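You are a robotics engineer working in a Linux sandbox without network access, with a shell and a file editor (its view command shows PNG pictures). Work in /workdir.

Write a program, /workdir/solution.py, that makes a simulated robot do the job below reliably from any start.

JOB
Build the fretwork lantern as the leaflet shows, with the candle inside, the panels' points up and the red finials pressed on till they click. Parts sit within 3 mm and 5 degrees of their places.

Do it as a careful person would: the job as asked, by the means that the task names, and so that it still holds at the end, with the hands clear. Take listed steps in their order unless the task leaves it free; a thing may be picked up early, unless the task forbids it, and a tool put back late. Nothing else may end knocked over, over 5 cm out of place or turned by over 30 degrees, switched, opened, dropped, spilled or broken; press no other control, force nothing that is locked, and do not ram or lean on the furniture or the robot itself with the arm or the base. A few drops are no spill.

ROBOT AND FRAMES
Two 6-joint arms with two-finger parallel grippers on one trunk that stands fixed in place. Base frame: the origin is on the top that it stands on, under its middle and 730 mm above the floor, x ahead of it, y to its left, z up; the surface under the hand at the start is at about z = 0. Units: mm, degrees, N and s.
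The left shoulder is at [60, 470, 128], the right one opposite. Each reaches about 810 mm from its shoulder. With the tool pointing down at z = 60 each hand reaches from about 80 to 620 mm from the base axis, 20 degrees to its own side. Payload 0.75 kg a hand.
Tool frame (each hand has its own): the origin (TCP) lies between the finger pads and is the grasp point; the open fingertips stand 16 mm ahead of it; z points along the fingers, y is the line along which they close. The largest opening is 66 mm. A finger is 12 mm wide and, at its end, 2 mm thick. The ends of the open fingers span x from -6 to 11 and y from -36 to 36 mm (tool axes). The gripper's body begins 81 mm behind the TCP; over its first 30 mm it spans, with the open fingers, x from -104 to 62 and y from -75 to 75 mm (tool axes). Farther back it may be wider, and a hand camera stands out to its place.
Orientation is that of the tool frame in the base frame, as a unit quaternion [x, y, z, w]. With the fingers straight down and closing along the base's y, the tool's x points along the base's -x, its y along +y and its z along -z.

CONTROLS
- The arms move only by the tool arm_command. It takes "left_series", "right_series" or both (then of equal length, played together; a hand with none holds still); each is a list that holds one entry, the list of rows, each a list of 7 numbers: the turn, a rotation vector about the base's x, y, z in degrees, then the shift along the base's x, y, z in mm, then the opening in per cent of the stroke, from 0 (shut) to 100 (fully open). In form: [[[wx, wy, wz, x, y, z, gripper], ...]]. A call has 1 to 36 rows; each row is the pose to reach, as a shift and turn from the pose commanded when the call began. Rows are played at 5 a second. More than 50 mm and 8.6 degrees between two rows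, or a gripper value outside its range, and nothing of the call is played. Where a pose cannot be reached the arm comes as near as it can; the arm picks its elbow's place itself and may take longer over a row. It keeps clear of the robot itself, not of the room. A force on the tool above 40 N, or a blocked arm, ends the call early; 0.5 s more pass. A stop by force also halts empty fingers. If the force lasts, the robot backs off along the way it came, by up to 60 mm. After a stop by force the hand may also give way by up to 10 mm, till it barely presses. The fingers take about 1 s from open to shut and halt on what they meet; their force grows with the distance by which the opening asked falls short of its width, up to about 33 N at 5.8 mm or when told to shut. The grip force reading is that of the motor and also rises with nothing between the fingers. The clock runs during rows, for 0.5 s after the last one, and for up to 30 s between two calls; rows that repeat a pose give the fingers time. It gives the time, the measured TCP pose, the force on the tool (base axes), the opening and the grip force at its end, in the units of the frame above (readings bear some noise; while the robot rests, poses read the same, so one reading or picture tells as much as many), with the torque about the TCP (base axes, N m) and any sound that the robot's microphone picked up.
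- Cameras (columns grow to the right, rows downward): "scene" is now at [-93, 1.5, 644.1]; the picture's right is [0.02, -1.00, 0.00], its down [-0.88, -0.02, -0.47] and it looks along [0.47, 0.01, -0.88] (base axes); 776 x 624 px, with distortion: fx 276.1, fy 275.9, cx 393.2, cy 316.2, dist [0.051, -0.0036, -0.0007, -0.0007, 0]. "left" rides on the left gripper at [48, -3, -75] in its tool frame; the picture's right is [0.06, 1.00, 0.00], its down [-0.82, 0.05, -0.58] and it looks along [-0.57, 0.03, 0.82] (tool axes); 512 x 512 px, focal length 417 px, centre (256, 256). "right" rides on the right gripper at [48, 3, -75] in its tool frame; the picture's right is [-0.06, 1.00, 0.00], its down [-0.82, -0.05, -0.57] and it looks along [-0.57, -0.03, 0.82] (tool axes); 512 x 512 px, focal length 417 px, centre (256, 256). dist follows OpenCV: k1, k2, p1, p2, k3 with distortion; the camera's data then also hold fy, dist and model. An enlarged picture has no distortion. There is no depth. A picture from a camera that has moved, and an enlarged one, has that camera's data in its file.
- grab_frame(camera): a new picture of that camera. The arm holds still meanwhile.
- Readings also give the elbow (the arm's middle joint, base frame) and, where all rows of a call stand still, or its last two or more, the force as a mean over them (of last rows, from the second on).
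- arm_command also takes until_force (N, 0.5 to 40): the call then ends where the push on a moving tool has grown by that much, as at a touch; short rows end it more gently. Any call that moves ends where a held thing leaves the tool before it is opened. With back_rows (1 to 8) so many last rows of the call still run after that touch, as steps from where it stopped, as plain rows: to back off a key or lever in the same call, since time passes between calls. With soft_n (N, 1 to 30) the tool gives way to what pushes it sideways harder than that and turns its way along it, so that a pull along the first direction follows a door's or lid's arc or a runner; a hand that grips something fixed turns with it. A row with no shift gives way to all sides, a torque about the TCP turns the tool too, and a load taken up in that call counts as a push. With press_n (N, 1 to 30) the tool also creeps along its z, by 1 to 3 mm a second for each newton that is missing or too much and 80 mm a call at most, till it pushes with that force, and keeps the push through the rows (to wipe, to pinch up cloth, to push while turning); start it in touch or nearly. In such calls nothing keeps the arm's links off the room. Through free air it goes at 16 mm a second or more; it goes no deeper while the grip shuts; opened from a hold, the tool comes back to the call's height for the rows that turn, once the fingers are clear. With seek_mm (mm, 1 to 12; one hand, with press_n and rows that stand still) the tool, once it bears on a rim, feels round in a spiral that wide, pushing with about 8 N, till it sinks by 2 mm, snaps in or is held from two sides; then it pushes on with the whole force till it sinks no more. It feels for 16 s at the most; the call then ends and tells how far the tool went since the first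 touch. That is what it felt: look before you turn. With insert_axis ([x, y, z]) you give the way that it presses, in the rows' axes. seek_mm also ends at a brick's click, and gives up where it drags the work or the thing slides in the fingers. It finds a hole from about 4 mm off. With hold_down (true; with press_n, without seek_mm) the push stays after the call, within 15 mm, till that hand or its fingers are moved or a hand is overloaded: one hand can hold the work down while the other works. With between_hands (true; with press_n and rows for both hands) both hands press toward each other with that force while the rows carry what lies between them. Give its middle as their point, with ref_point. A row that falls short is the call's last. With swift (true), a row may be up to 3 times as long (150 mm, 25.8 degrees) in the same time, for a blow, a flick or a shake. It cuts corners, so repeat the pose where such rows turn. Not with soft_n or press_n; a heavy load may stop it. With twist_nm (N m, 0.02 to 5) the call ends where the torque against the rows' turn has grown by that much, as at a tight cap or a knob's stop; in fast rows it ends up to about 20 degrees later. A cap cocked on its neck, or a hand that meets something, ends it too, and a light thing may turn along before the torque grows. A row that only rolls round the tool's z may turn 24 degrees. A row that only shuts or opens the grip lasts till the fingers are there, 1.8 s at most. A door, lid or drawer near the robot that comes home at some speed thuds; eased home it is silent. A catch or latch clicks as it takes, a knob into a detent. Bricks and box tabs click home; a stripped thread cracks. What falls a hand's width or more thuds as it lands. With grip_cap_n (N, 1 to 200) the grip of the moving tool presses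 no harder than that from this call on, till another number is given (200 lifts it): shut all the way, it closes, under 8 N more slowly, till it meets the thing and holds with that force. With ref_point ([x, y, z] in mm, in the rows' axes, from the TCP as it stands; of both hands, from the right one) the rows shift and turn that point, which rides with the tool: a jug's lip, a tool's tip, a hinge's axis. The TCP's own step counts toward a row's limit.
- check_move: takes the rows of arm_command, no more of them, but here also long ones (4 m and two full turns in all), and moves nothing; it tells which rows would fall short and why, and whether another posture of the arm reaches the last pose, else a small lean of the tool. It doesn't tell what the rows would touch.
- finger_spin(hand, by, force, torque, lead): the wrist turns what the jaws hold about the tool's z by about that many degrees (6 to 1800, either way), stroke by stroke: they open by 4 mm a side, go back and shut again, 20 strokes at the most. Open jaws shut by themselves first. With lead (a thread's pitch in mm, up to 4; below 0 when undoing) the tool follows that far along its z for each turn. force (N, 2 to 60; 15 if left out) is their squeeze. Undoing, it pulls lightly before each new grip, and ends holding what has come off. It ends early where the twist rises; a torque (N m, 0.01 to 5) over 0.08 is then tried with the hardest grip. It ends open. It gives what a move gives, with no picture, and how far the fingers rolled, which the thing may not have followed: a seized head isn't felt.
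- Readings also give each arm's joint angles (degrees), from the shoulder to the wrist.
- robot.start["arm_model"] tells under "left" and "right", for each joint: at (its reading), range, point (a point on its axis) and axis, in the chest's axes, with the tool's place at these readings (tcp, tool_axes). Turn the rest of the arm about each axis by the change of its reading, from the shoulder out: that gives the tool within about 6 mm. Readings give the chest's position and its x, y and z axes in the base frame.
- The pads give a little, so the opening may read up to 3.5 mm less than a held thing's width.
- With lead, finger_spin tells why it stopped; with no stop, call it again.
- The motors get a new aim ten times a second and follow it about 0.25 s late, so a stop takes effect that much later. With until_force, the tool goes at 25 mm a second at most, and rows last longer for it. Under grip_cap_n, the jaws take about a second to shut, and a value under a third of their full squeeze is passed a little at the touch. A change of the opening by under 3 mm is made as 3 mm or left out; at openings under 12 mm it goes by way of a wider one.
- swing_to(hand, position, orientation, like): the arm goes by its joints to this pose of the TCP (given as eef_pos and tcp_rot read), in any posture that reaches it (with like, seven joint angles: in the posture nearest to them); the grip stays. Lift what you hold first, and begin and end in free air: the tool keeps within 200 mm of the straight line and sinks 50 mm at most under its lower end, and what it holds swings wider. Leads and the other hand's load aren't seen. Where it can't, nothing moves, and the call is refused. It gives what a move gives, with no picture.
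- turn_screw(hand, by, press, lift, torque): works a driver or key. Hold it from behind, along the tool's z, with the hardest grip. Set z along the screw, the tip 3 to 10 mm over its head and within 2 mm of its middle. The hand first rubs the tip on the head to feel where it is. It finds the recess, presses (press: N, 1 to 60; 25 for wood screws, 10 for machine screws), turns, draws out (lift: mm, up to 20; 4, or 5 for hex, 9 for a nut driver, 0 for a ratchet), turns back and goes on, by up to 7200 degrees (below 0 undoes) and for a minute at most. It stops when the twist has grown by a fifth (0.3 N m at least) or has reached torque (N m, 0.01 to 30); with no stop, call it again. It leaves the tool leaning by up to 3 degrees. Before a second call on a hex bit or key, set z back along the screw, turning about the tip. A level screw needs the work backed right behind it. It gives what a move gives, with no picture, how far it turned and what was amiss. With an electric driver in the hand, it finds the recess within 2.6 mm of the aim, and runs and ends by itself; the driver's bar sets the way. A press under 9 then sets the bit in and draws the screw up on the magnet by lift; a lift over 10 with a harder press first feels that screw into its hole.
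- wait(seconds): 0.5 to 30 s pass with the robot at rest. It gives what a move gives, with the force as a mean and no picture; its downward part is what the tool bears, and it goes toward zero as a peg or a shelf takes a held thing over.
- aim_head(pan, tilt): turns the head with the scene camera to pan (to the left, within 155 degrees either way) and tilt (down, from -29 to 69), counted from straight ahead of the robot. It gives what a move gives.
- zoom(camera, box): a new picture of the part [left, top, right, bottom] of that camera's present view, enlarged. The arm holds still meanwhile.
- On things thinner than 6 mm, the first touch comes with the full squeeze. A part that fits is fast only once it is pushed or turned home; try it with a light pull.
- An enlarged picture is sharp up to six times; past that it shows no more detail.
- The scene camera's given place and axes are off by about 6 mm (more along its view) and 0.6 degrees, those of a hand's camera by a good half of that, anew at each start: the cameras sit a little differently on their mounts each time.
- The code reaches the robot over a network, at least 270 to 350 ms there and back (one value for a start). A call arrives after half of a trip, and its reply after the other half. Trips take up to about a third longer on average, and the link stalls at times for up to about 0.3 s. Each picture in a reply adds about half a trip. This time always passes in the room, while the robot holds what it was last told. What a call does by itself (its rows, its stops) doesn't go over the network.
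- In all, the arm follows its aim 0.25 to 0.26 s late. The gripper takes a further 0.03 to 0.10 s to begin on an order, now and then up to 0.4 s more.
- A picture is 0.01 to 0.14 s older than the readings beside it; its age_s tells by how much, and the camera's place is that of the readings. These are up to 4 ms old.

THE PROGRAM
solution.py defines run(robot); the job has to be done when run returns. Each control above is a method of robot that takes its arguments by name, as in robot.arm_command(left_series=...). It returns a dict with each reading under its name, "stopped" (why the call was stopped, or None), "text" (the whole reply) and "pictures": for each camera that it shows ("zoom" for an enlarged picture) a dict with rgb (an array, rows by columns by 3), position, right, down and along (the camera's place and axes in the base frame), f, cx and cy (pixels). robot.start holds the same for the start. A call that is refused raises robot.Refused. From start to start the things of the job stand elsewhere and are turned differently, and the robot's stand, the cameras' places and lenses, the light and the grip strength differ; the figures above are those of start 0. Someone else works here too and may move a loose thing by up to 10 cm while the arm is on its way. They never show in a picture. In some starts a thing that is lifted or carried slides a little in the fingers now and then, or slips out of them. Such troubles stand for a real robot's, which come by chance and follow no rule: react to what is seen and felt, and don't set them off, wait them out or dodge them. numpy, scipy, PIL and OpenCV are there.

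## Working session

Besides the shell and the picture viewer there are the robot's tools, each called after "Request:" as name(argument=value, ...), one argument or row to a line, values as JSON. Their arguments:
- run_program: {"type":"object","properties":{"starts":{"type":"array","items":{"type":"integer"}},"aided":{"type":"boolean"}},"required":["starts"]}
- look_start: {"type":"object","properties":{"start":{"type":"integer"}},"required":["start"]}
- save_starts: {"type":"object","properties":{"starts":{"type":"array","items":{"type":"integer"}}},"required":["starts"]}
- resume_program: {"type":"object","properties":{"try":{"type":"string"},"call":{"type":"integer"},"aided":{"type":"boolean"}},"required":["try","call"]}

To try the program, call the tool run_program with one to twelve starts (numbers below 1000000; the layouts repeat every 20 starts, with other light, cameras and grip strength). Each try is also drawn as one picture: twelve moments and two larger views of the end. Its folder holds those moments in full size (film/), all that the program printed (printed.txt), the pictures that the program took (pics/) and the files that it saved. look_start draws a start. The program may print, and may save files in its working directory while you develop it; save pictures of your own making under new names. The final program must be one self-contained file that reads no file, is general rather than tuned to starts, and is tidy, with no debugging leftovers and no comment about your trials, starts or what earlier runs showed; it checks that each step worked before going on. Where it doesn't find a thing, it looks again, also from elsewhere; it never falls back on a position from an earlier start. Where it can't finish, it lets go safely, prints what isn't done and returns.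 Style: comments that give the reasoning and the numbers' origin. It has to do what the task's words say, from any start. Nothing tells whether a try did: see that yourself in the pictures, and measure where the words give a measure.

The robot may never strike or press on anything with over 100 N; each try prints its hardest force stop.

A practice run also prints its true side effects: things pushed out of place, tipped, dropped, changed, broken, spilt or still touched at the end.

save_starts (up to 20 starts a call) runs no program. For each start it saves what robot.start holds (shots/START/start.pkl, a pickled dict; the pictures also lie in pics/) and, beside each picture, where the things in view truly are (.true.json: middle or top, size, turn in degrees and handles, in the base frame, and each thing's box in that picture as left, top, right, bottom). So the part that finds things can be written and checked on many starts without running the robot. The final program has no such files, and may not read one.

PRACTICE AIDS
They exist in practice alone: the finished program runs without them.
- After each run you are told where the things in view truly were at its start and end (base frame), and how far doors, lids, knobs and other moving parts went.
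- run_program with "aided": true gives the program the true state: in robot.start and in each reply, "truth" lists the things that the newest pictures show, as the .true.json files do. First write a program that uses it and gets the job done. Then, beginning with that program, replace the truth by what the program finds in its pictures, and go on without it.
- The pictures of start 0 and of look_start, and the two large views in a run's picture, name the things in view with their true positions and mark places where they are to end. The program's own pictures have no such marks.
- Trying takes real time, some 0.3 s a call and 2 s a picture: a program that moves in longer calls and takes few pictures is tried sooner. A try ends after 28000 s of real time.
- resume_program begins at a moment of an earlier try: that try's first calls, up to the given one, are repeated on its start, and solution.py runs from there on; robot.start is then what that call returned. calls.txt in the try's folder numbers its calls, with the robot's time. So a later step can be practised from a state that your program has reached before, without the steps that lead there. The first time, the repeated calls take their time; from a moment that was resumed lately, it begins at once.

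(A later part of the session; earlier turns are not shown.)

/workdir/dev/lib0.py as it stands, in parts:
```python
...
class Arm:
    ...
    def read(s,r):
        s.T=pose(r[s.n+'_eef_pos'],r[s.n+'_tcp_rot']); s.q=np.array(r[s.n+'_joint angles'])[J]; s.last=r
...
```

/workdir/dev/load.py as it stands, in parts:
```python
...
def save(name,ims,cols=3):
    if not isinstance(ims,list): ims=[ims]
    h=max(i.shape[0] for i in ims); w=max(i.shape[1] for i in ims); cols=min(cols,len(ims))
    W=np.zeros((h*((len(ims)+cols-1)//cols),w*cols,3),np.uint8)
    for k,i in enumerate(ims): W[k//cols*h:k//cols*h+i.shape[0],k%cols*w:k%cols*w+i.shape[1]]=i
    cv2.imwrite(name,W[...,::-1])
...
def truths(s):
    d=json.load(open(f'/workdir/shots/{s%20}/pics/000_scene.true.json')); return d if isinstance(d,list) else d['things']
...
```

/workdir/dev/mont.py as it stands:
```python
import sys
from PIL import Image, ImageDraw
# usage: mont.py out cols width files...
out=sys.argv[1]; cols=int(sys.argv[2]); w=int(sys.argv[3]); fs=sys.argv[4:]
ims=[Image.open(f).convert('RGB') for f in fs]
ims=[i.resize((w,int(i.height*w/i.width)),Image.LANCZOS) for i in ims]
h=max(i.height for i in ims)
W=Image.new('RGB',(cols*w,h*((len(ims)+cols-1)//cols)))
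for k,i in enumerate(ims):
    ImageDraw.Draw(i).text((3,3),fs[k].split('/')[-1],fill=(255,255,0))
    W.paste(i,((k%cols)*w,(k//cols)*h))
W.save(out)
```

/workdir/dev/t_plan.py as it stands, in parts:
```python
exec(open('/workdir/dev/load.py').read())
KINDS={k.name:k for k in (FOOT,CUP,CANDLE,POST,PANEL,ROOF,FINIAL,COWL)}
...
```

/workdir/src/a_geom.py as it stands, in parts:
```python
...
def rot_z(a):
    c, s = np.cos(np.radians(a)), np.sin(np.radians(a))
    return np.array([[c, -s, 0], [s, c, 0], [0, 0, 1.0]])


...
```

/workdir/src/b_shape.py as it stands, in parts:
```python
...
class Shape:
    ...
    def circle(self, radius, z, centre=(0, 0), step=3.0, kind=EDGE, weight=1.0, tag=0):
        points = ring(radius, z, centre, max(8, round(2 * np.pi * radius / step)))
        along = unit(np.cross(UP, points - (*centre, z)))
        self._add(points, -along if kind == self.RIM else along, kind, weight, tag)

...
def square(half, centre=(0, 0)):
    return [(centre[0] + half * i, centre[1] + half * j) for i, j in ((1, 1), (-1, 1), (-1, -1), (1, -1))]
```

```bash
cd /workdir && cat runs/026_start0/log.txt | sed 's/array//g' | cut -c1-300; head -16 runs/026_start0/fits.txt
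```

```text
213 494 head [ 8.37 -3.03 -8.9   0.27  0.06  0.52]
213 494 panel plan left 0.2 lean 10 [306.5, 326.8, 4.0, -2.2, -0.6, -0.4] [296.4, 84.7, 22.1, -0.0, 0.1, -60.7]
222 512 hold [ 2.75 -0.71  0.46  0.04  0.95 -0.27] 2.7
232 533 panel try 0 False miss [-0.66  0.74 -5.47] turn [0.35 0.21 0.1 ] F [-1.3, 2.0, -1.4] reg [-0.1   0.47  0.51] guides [([ 0.27,  0.25,  0.26,  0.26, -0.46,  0.26]), ([ 0.24,  0.14,  0.3 ,  0.35, -0.02,  0.  ])]
236 544 panel push 3.0 [-0.1   0.58  0.31 -0.32  0.07  0.18] F [-0.9, -0.3, 4.1]
240 550 panel left at True [-0.12  0.57 -0.07  0.14  0.38  0.18]
240 550 checkpoint panel0
240 550 panel plan left 0.3 lean 10 [303.4, 273.8, 4.0, 1.9, 0.2, -0.0] [234.2, 102.3, 22.2, -0.1, 0.1, -150.9]
247 568 hold [ 2.39 -0.73  0.12  0.07  1.08 -0.31] 2.7
257 590 panel try 0 True miss [ 1.49 -2.2   0.51] turn [-0.84 -0.51 -0.46] F [-0.1, -1.9, 5.6] reg [ 0.11  0.33 -0.47] guides [([-0.25, -0.01,  0.22,  0.08, -0.1 ,  0.49]), ([ 0.24,  0.24, -0.4 , -0.  ,  0.44,  0.11])]
264 602 panel try 1 True miss [ 0.93 -0.69  0.34] turn [-0.54 -0.43  0.  ] F [-1.1, 1.1, 1.3] reg [ 0.47  0.39 -0.22] guides [([-0.1 , -0.01,  0.23,  0.05, -0.69,  0.48]), ([ 0.19,  0.22, -0.4 , -0.  , -0.03,  0.09])]
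270 613 panel try 2 True miss [-0.33  0.45 -5.75] turn [ 0.39 -0.01  0.14] F [-1.3, 0.7, -1.4] reg [-0.    0.58  0.33] guides [([-0.14,  0.05,  0.25,  0.06, -0.72,  0.21]), ([ 0.19,  0.23, -0.4 , -0.01, -0.08,  0.03])]
274 625 panel push 3.0 [ 1.03 -0.78  0.18 -0.69 -0.74  0.15] F [0.2, -1.0, 4.8]
278 631 panel left at True [ 1.45  1.09  0.17  0.   -0.49 -0.15]
278 631 checkpoint panel1
278 631 panel plan left 0.4 lean 10 [299.8, 221.5, 4.0, 1.4, 1.1, 0.3] [216.6, 39.6, 22.1, 0.1, 0.1, -60.8]
287 654 hold [-2.27 -0.53  0.54  0.   -1.3  -0.35] 2.7
297 673 panel try 0 False miss [ 0.36  0.21 -3.96] turn [0.13 0.22 0.13] F [-1.4, 1.0, -1.0] reg [-0.38  0.07  0.41] guides [([ 0.08,  0.33,  0.46,  0.13, -0.11, -0.5 ]), ([ 0.11,  0.14, -0.38, -0.02, -0.08,  0.25])]
301 685 panel push 3.0 [ 0.71 -1.63  1.14 -1.03 -0.6  -0.18] F [-0.6, -1.9, 0.6]
304 689 panel push 7.0 [-0.54 -0.28  0.3  -0.7  -0.15 -0.07] F [-1.3, 2.1, 2.0]
308 695 panel left at True [ 0.51 -0.63  0.37 -0.12 -0.14  0.15]
308 695 checkpoint panel2
308 695 panel plan left 2.2 lean 20 [305.5, 174.0, 4.0, 2.1, -0.1, -0.1] [279.1, 21.5, 22.0, 0.2, -0.1, 29.0]
317 716 hold [ 1.65 -0.52 -0.25  0.01  0.07 -0.28] 2.7
327 736 panel try 0 False miss [-0.28 -1.86  0.18] turn [-1.02 -0.38 -0.17] F [0.5, -0.5, 2.0] reg [ 0.35 -0.21  1.18] guides [([ 0.24,  0.43,  0.5 ,  0.06, -0.05,  0.09]), ([-0.13,  0.43,  0.3 ,  0.22, -0.2 ,  0.35])]
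335 751 panel try 1 False miss [-1.33 -0.42 -4.76] turn [ 0.21  0.35 -0.1 ] F [0.7, -0.8, -0.9] reg [-0.39  0.08 -0.34] guides [([ 0.24,  0.35,  0.44,  0.07, -0.11,  0.28]), ([-0.14,  0.38,  0.3 ,  0.07, -0.2 ,  0.37])]
339 762 panel push 3.0 [ 0.59 -1.57  1.05 -0.76 -0.3   0.1 ] F [1.5, -1.3, 4.7]
342 766 panel push 7.0 [ 0.33 -1.5   3.68 -1.1  -0.15  0.78] F [0.7, 0.0, 5.7]
345 771 panel push 12.0 [ 3.03 -3.65  2.42 -1.65 -1.19  0.55] F [0.5, 1.6, 13.7]
349 777 panel left at False [ 4.65  0.86  2.18  0.24 -1.86  0.54]
349 777 checkpoint panel3
349 777 roof plan right 0.3 lean 10 [347.2, -153.3, 13.5, -0.4, -0.4, -0.0] [256.8, 60.4, 127.1, 0.1, 0.3, -151.5]
358 801 hold [-0.45 -0.31  1.73  0.47 -0.74 -0.38] 33.8
368 820 roof try 0 False miss [-0.78 -0.55 -6.58] turn [-0.71  0.05 -0.08] F [-0.1, -0.2, -2.0] reg [0. 0. 0.] guides [([-0.19, -0.13,  0.24,  0.16, -0.11,  0.82]), ([-0.01,  0.32,  0.6 ,  0.2 , -0.17,  0.21]), ([ 0.21,  0.04, -0.33,  0.01, -0.22,  0.28]), ([-0.28,  0.89,  0.32, -0.18,  0.7 ,  0.41]
371 825 roof push 3.0 [ 0.43 -0.2   0.65  0.48  0.14  0.01] F [0.2, 1.1, 1.6]
375 831 roof left at True [ 0.17 -0.19  0.3   0.09 -0.23 -0.04]
375 831 checkpoint roof0
375 831 finial plan left 2.5 lean 0 [390.2, 102.1, 0.0, 0.5, 0.0, 0.0] [319.4, 43.1, 137.1, 0.3, 0.1, -46.0]
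383 857 hold [ 0.14 -0.52 -2.01 -0.38  0.4  -0.18] 20.9
393 878 finial try 0 False miss [ 0.3   0.43 -7.  ] turn [-0.19 -0.47  0.07] F [-0.2, -1.6, 0.5] reg [ 0.14 -0.29 -0.16] guides [([ 0.24, -0.18,  0.28, -0.06, -0.1 ,  0.04])]
396 882 finial push 3.0 [ 0.47 -0.45  1.86 -0.55 -0.94  0.12] F [0.5, -1.3, 4.2]
399 886 finial push 7.0 [ 0.55 -0.19  1.93 -0.9  -0.86  0.15] F [-0.6, 0.0, 5.5]
402 891 finial push 12.0 [ 1.03 -0.73  1.59 -0.73 -1.13  0.08] F [0.0, 1.1, 8.9]
402 891 checkpoint press0
405 895 press 10 [ 1.15 -0.97  1.9  -1.04 -1.45  0.17] [0.7, -1.1, 10.5] [ 3.48 -0.46 17.7 ]
406 900    ! arm_command None ['heard: snap']
408 900 press 20 [ 1.27 -0.55  0.03 -1.3  -1.47 -0.02] [2.0, 0.0, 20.7] [ 3.89 -0.4  16.65]
411 904 press 30 [ 2.86 -1.97  0.73 -2.26 -1.75  0.1 ] [0.9, 0.3, 32.0] [ 4.49 -0.45 15.48]
416 911 finial left at True [ 0.48  0.33  0.88  0.11 -0.83  0.13]
416 911 checkpoint finial0
213 lantern 0.90 213:1087/1206 moved [-7.09 -3.05  8.99 -0.27 -0.06 -0.52] sd [0.12 0.05 0.19 0.03 0.04 0.02]
215 panel 1.00 215:101/109 moved [-5.1  -6.37  0.14 -1.59 -0.39  0.89] sd [2.34 0.2  1.55 0.1  1.65 0.12]
222 panel 1.00 222:117/117 moved [-1.26 -0.71  0.09 -0.37  0.88  0.08] sd [0.14 0.12 0.13 0.07 0.08 0.06]
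225 lantern 0.92 225:901/977 moved [ 0.13 -0.03  0.01  0.01 -0.01 -0.11] sd [0.05 0.03 0.03 0.02 0.02 0.02]
224 lantern 0.92 224:414/455 moved [-0.13  0.23  0.09 -0.04 -0.01  0.08] sd [0.09 0.1  0.16 0.05 0.05 0.04]
225 lantern 0.91 225:898/979 moved [-0.23 -0.01  0.55  0.03 -0.05  0.  ] sd [0.12 0.05 0.17 0.03 0.04 0.02]
224 panel 0.87 224:116/121 225:94/120 moved [-0.04  0.73  0.37  0.31  0.02  0.09] sd [0.09 0.09 0.09 0.06 0.06 0.06]
224 post 0.93 224:82/91 225:218/232 moved [ 0.1   0.12 -0.07  0.06 -0.09  0.17] sd [0.13 0.08 0.08 0.05 0.07 0.24]
224 post 0.93 - 225:226/242 moved [-0.1   0.14 -0.01  0.22 -0.08 -0.09] sd [0.16 0.08 0.1  0.06 0.09 0.32]
232 lantern 0.82 232:801/969 moved [-0.04  0.11  0.01 -0.01 -0.01  0.16] sd [0.05 0.03 0.03 0.02 0.02 0.02]
231 lantern 0.81 231:320/394 moved [-0.12  0.34  0.54 -0.05  0.02  0.04] sd [0.1  0.1  0.2  0.06 0.05 0.05]
232 lantern 0.80 232:802/987 moved [-0.49 -0.18  0.92 -0.05 -0.13  0.07] sd [0.12 0.05 0.18 0.03 0.04 0.02]
231 panel 0.91 231:100/101 232:93/109 moved [ 0.12 -0.35  0.69 -0.17 -0.06 -0.01] sd [0.1  0.11 0.14 0.07 0.06 0.06]
231 post 0.89 231:69/79 232:199/222 moved [ 0.22 -0.03  0.08 -0.33 -0.25 -0.18] sd [0.14 0.09 0.08 0.05 0.08 0.25]
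231 post 0.92 - 232:232/251 moved [-0.02 -0.2  -0.01 -0.15 -0.13 -0.08] sd [0.16 0.08 0.1  0.05 0.09 0.32]
236 lantern 0.91 236:723/794 moved [ 0.28  0.    0.01  0.04  0.   -0.13] sd [0.06 0.04 0.03 0.02 0.02 0.03]
```

```bash
cd /workdir && grep -E '^(33[89]|34[0-9]) ' runs/026_start0/fits.txt | cut -c1-170; python3 dev/mont.py /tmp/m.png 3 560 runs/026_start0/fit/03{38,41,48,39,42,49}.jpg
```

```text
339 lantern 0.74 339:492/655 moved [ 0.13 -0.24  0.    0.01  0.   -0.03] sd [0.06 0.04 0.03 0.02 0.02 0.03]
338 lantern 0.82 338:115/140 moved [ 0.01 -0.24  0.26  0.16  0.03  0.05] sd [0.13 0.13 0.14 0.06 0.07 0.06]
339 lantern 0.85 339:565/657 moved [-0.07  0.08  0.1   0.18  0.06 -0.09] sd [0.13 0.06 0.22 0.03 0.04 0.03]
338 panel 0.93 338:62/62 339:27/31 moved [ 0.36 -0.27  0.02  0.03 -0.19  0.  ] sd [0.57 0.38 0.37 0.37 0.6  0.1 ]
338 post 0.93 338:69/83 339:154/158 moved [-0.05  0.13  0.13  0.13  0.07 -0.19] sd [0.12 0.1  0.08 0.06 0.07 0.28]
338 post 0.91 338:16/17 339:36/40 moved [ 0.03  0.16 -0.    0.02  0.    0.01] sd [0.23 0.14 0.1  0.1  0.14 0.55]
342 lantern 0.75 342:486/652 moved [ 0.04 -0.43 -0.01  0.01 -0.   -0.36] sd [0.06 0.04 0.03 0.02 0.02 0.03]
341 lantern 0.82 341:116/145 moved [ 0.85 -0.49  0.38  0.12  0.02 -0.23] sd [0.13 0.13 0.13 0.06 0.06 0.05]
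342 lantern 0.77 342:494/648 moved [ 0.23  0.15 -0.5   0.06  0.   -0.01] sd [0.15 0.07 0.23 0.03 0.05 0.03]
341 panel 0.90 341:69/74 342:25/32 moved [ 0.16 -0.21  2.72 -0.1   0.2   0.07] sd [0.52 0.36 0.19 0.22 0.32 0.09]
341 post 0.71 341:24/90 342:149/154 moved [0.35 0.12 0.01 0.59 0.38 0.13] sd [0.14 0.11 0.09 0.07 0.08 0.34]
341 post 0.98 341:15/15 342:37/38 moved [-0.03  0.17  0.    0.14  0.06  0.11] sd [0.21 0.14 0.1  0.1  0.13 0.56]
345 lantern 0.78 345:499/654 moved [-0.06 -0.34 -0.    0.01  0.   -0.14] sd [0.06 0.04 0.03 0.02 0.02 0.03]
344 lantern 0.79 344:108/138 moved [-0.08  0.02 -0.11  0.13  0.09 -0.02] sd [0.12 0.14 0.19 0.07 0.06 0.06]
345 lantern 0.78 345:500/653 moved [ 0.14  0.1  -0.37  0.03  0.02  0.  ] sd [0.15 0.07 0.23 0.03 0.04 0.03]
344 panel 0.99 344:58/58 345:25/26 moved [ 1.24 -0.12 -1.47  0.22 -0.67  0.17] sd [0.49 0.32 0.18 0.2  0.3  0.1 ]
344 post 0.77 344:32/83 345:149/153 moved [ 0.16  0.02  0.06  0.41  0.17 -0.08] sd [0.13 0.11 0.08 0.07 0.07 0.3 ]
344 post 0.87 344:13/13 345:26/32 moved [ 0.38  0.03  0.02  0.51  0.59 -0.07] sd [0.21 0.16 0.1  0.11 0.13 0.59]
349 lantern 0.64 349:437/698 moved [-0.07 -0.1  -0.01  0.01  0.   -0.11] sd [0.06 0.05 0.03 0.02 0.02 0.03]
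348 lantern 0.69 348:212/306 moved [-0.53  0.74 -0.65 -0.2  -0.05  0.1 ] sd [0.11 0.1  0.14 0.06 0.06 0.05]
349 lantern 0.65 349:441/687 moved [ 0.31  0.37 -0.71  0.11  0.04  0.06] sd [0.16 0.08 0.25 0.04 0.04 0.03]
348 panel 0.54 348:43/118 349:54/63 moved [ 0.08  1.31  0.59 -0.38 -0.47  0.28] sd [0.47 0.28 0.18 0.17 0.28 0.13]
```

View /tmp/m.png

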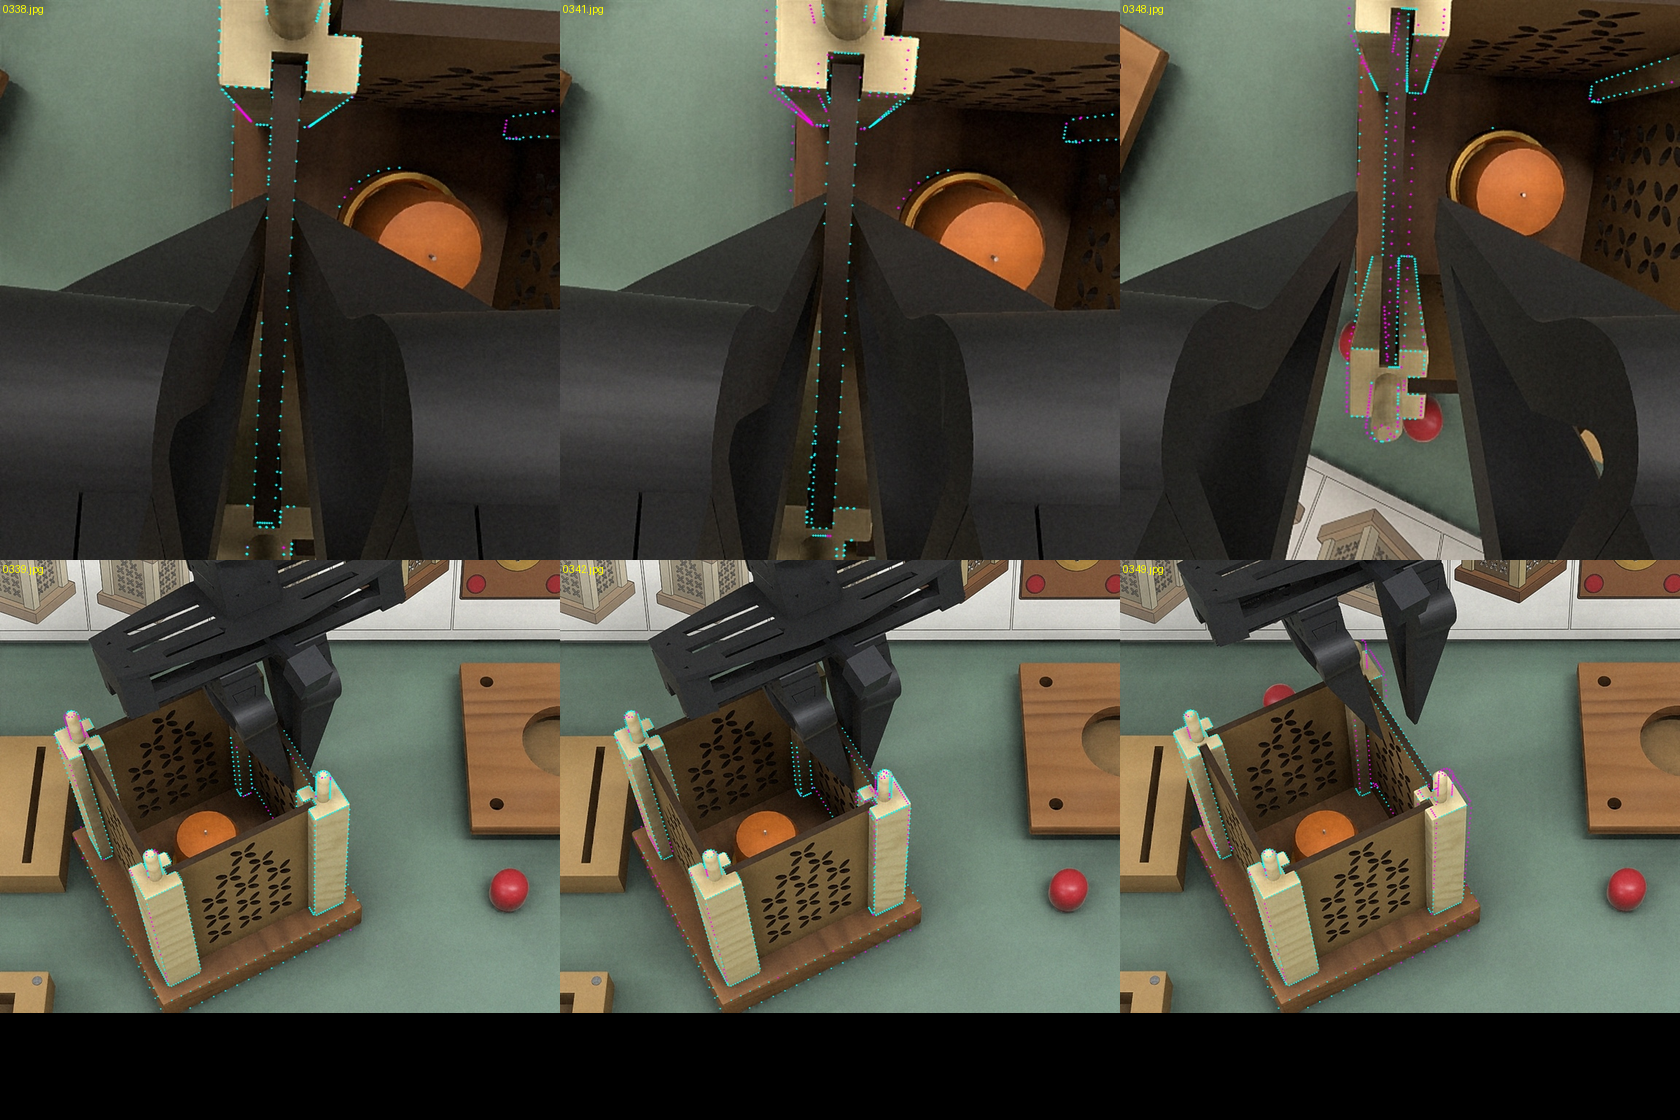

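```bash
cd /workdir && cat dev/t_plan.py; cat > dev/layouts.py <<'E'
exec(open('/workdir/dev/load.py').read())
ims=[]
for s in range(20):
    im=np.full((330,420,3),235,np.uint8)
    P=lambda p:(int(210-p[1]*.36),int(255-p[0]*.4*.9))
    for y in (470,-470): cv2.circle(im,P((60,y)),int(118*.36),(120,120,120),1); cv2.circle(im,P((60,y)),int(465*.36),(200,200,200),1)
    cv2.circle(im,P((0,0)),16,(120,120,120),1)
    for t in truths(s):
        n=t['name']; c=t['centre']; 
        col=(200,0,0) if 'finial' in n else (255,140,0) if 'candle' in n and 'cup' not in n else (160,140,0) if 'brass' in n else (100,60,20) if 'foot' in n else (0,0,200) if 'roof' in n else (0,120,0)
        if any(k in n for k in ('foot','roof','panel','post')):
            h=(64,64) if 'foot' in n else (62,62) if 'roof' in n else (40,2) if 'panel' in n else (10,10)
            pts=np.array([P(np.array(c[:2])+rot_z(t['yaw'])[:2,:2]@(np.array(h)*k)) for k in square(1)]); cv2.polylines(im,[pts],True,col,1)
        else: cv2.circle(im,P(c),int(.36*(11 if 'finial' in n else 31 if 'cowl' in n else 21)),col,-1 if 'cup' not in n else 1)
    cv2.putText(im,str(s),(5,20),0,.6,(0,0,0),1); cv2.rectangle(im,(0,0),(419,329),(0,0,0),1); ims.append(im[50:])
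    cv2.putText(ims[-1],str(s),(5,20),0,.6,(0,0,0),1)
save('/tmp/m.png',ims,4)
E
python3 dev/layouts.py
```

```text
exec(open('/workdir/dev/load.py').read())
KINDS={k.name:k for k in (FOOT,CUP,CANDLE,POST,PANEL,ROOF,FINIAL,COWL)}
rb=Rb(0); L,R=Arm(rb,'left'),Arm(rb,'right')
seats={CUP:[frame([0,0,17.2])],CANDLE:[frame([0,0,19])],POST:[frame(R=rot_z(a))@frame([46,46,22]) for a in QUARTERS],PANEL:[frame(R=rot_z(a))@frame([0,46,22]) for a in QUARTERS],
 ROOF:[frame([0,0,127])],FINIAL:[frame([*c,137]) for c in CORNERS],COWL:[frame([0,0,130])]}
def place_cost(F,solids):
    out=[]; solids=solids+FOOT.shape.placed(F)
    for kind,ss in seats.items():
        row=[]
        for S in ss:
            c=[]
            for arm in (L,R):
                room=Room(arm,solids,open_for(kind)); b=20
                for lean in Plan.LEANS[:7]:
                    for hold in kind.holds:
                        p=(lean/22)**2; b=min(b,p+best_station(room,turned(kind,[F@S]),grasp_pose(hold,lean),kind.entry+(35 if kind is PANEL else 15),b-p)[0])
                c.append(b)
            row.append(c); solids=solids+kind.shape.placed(F@S)
        out.append('%s %.1f/%.1f'%(kind.name[:3],*np.max(row,axis=0)))
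    return ' '.join(out)
for x,y in ((200,60),(240,60),(240,20),(280,60),(280,0),(200,0),(170,0),(320,40)):
    for yaw in (0,23,45,68):
        t=time.time(); print(x,y,yaw,place_cost(frame([x,y,0],rot_z(yaw)),STAND),round(time.time()-t,1))
```

View /tmp/m.png

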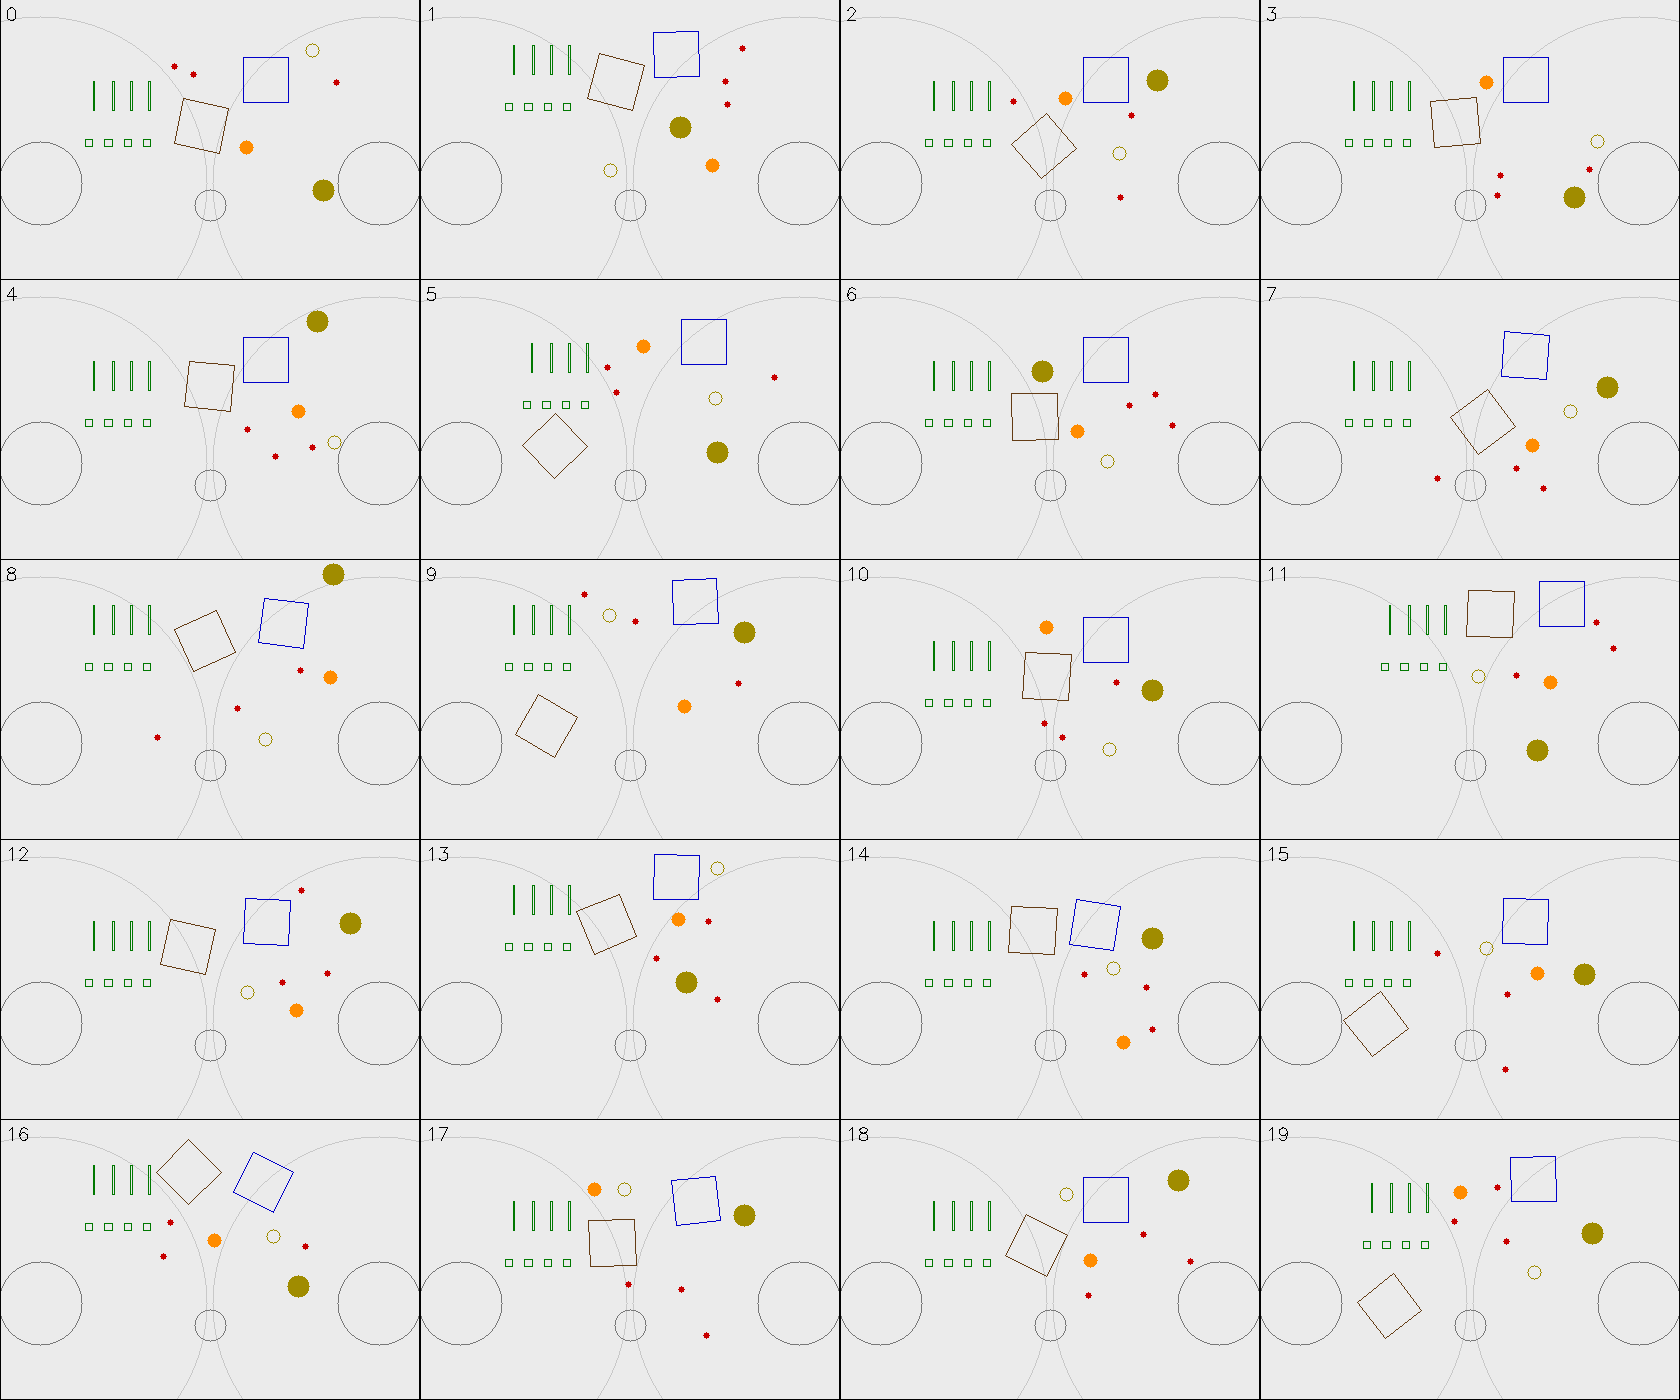

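```bash
cd /workdir && tail -22 runs/026_start0/calls.txt | cut -c1-260; python3 - <<'E'
import json,glob
fs=sorted(glob.glob('/workdir/runs/026_start0/pics/*left.json'))[-8:]
for f in fs:
    d=json.load(open(f)); print(f[-13:],d['position'])
E
```

```text
395 882.6 s grab_frame
396 883.1 s zoom
397 886.4 s arm_command
398 886.8 s grab_frame
399 887.3 s zoom
400 890.8 s arm_command
401 891.1 s grab_frame
402 891.6 s zoom
403 895.3 s arm_command
404 895.6 s grab_frame
405 896.1 s zoom
406 899.8 s arm_command
407 900.1 s grab_frame
408 900.6 s zoom
409 904.3 s arm_command
410 904.7 s grab_frame
411 905.2 s zoom
412 907.2 s arm_command
413 908.5 s arm_command
414 911.3 s arm_command
415 911.6 s grab_frame
416 912.2 s zoom
441_left.json [288.3, 64.6, 233.5]
444_left.json [288.9, 64.0, 231.4]
447_left.json [289.5, 64.9, 231.2]
450_left.json [290.0, 64.1, 230.4]
453_left.json [290.2, 63.9, 230.3]
457_left.json [290.0, 65.2, 226.3]
460_left.json [291.1, 65.4, 224.8]
465_left.json [290.9, 63.1, 231.9]
```

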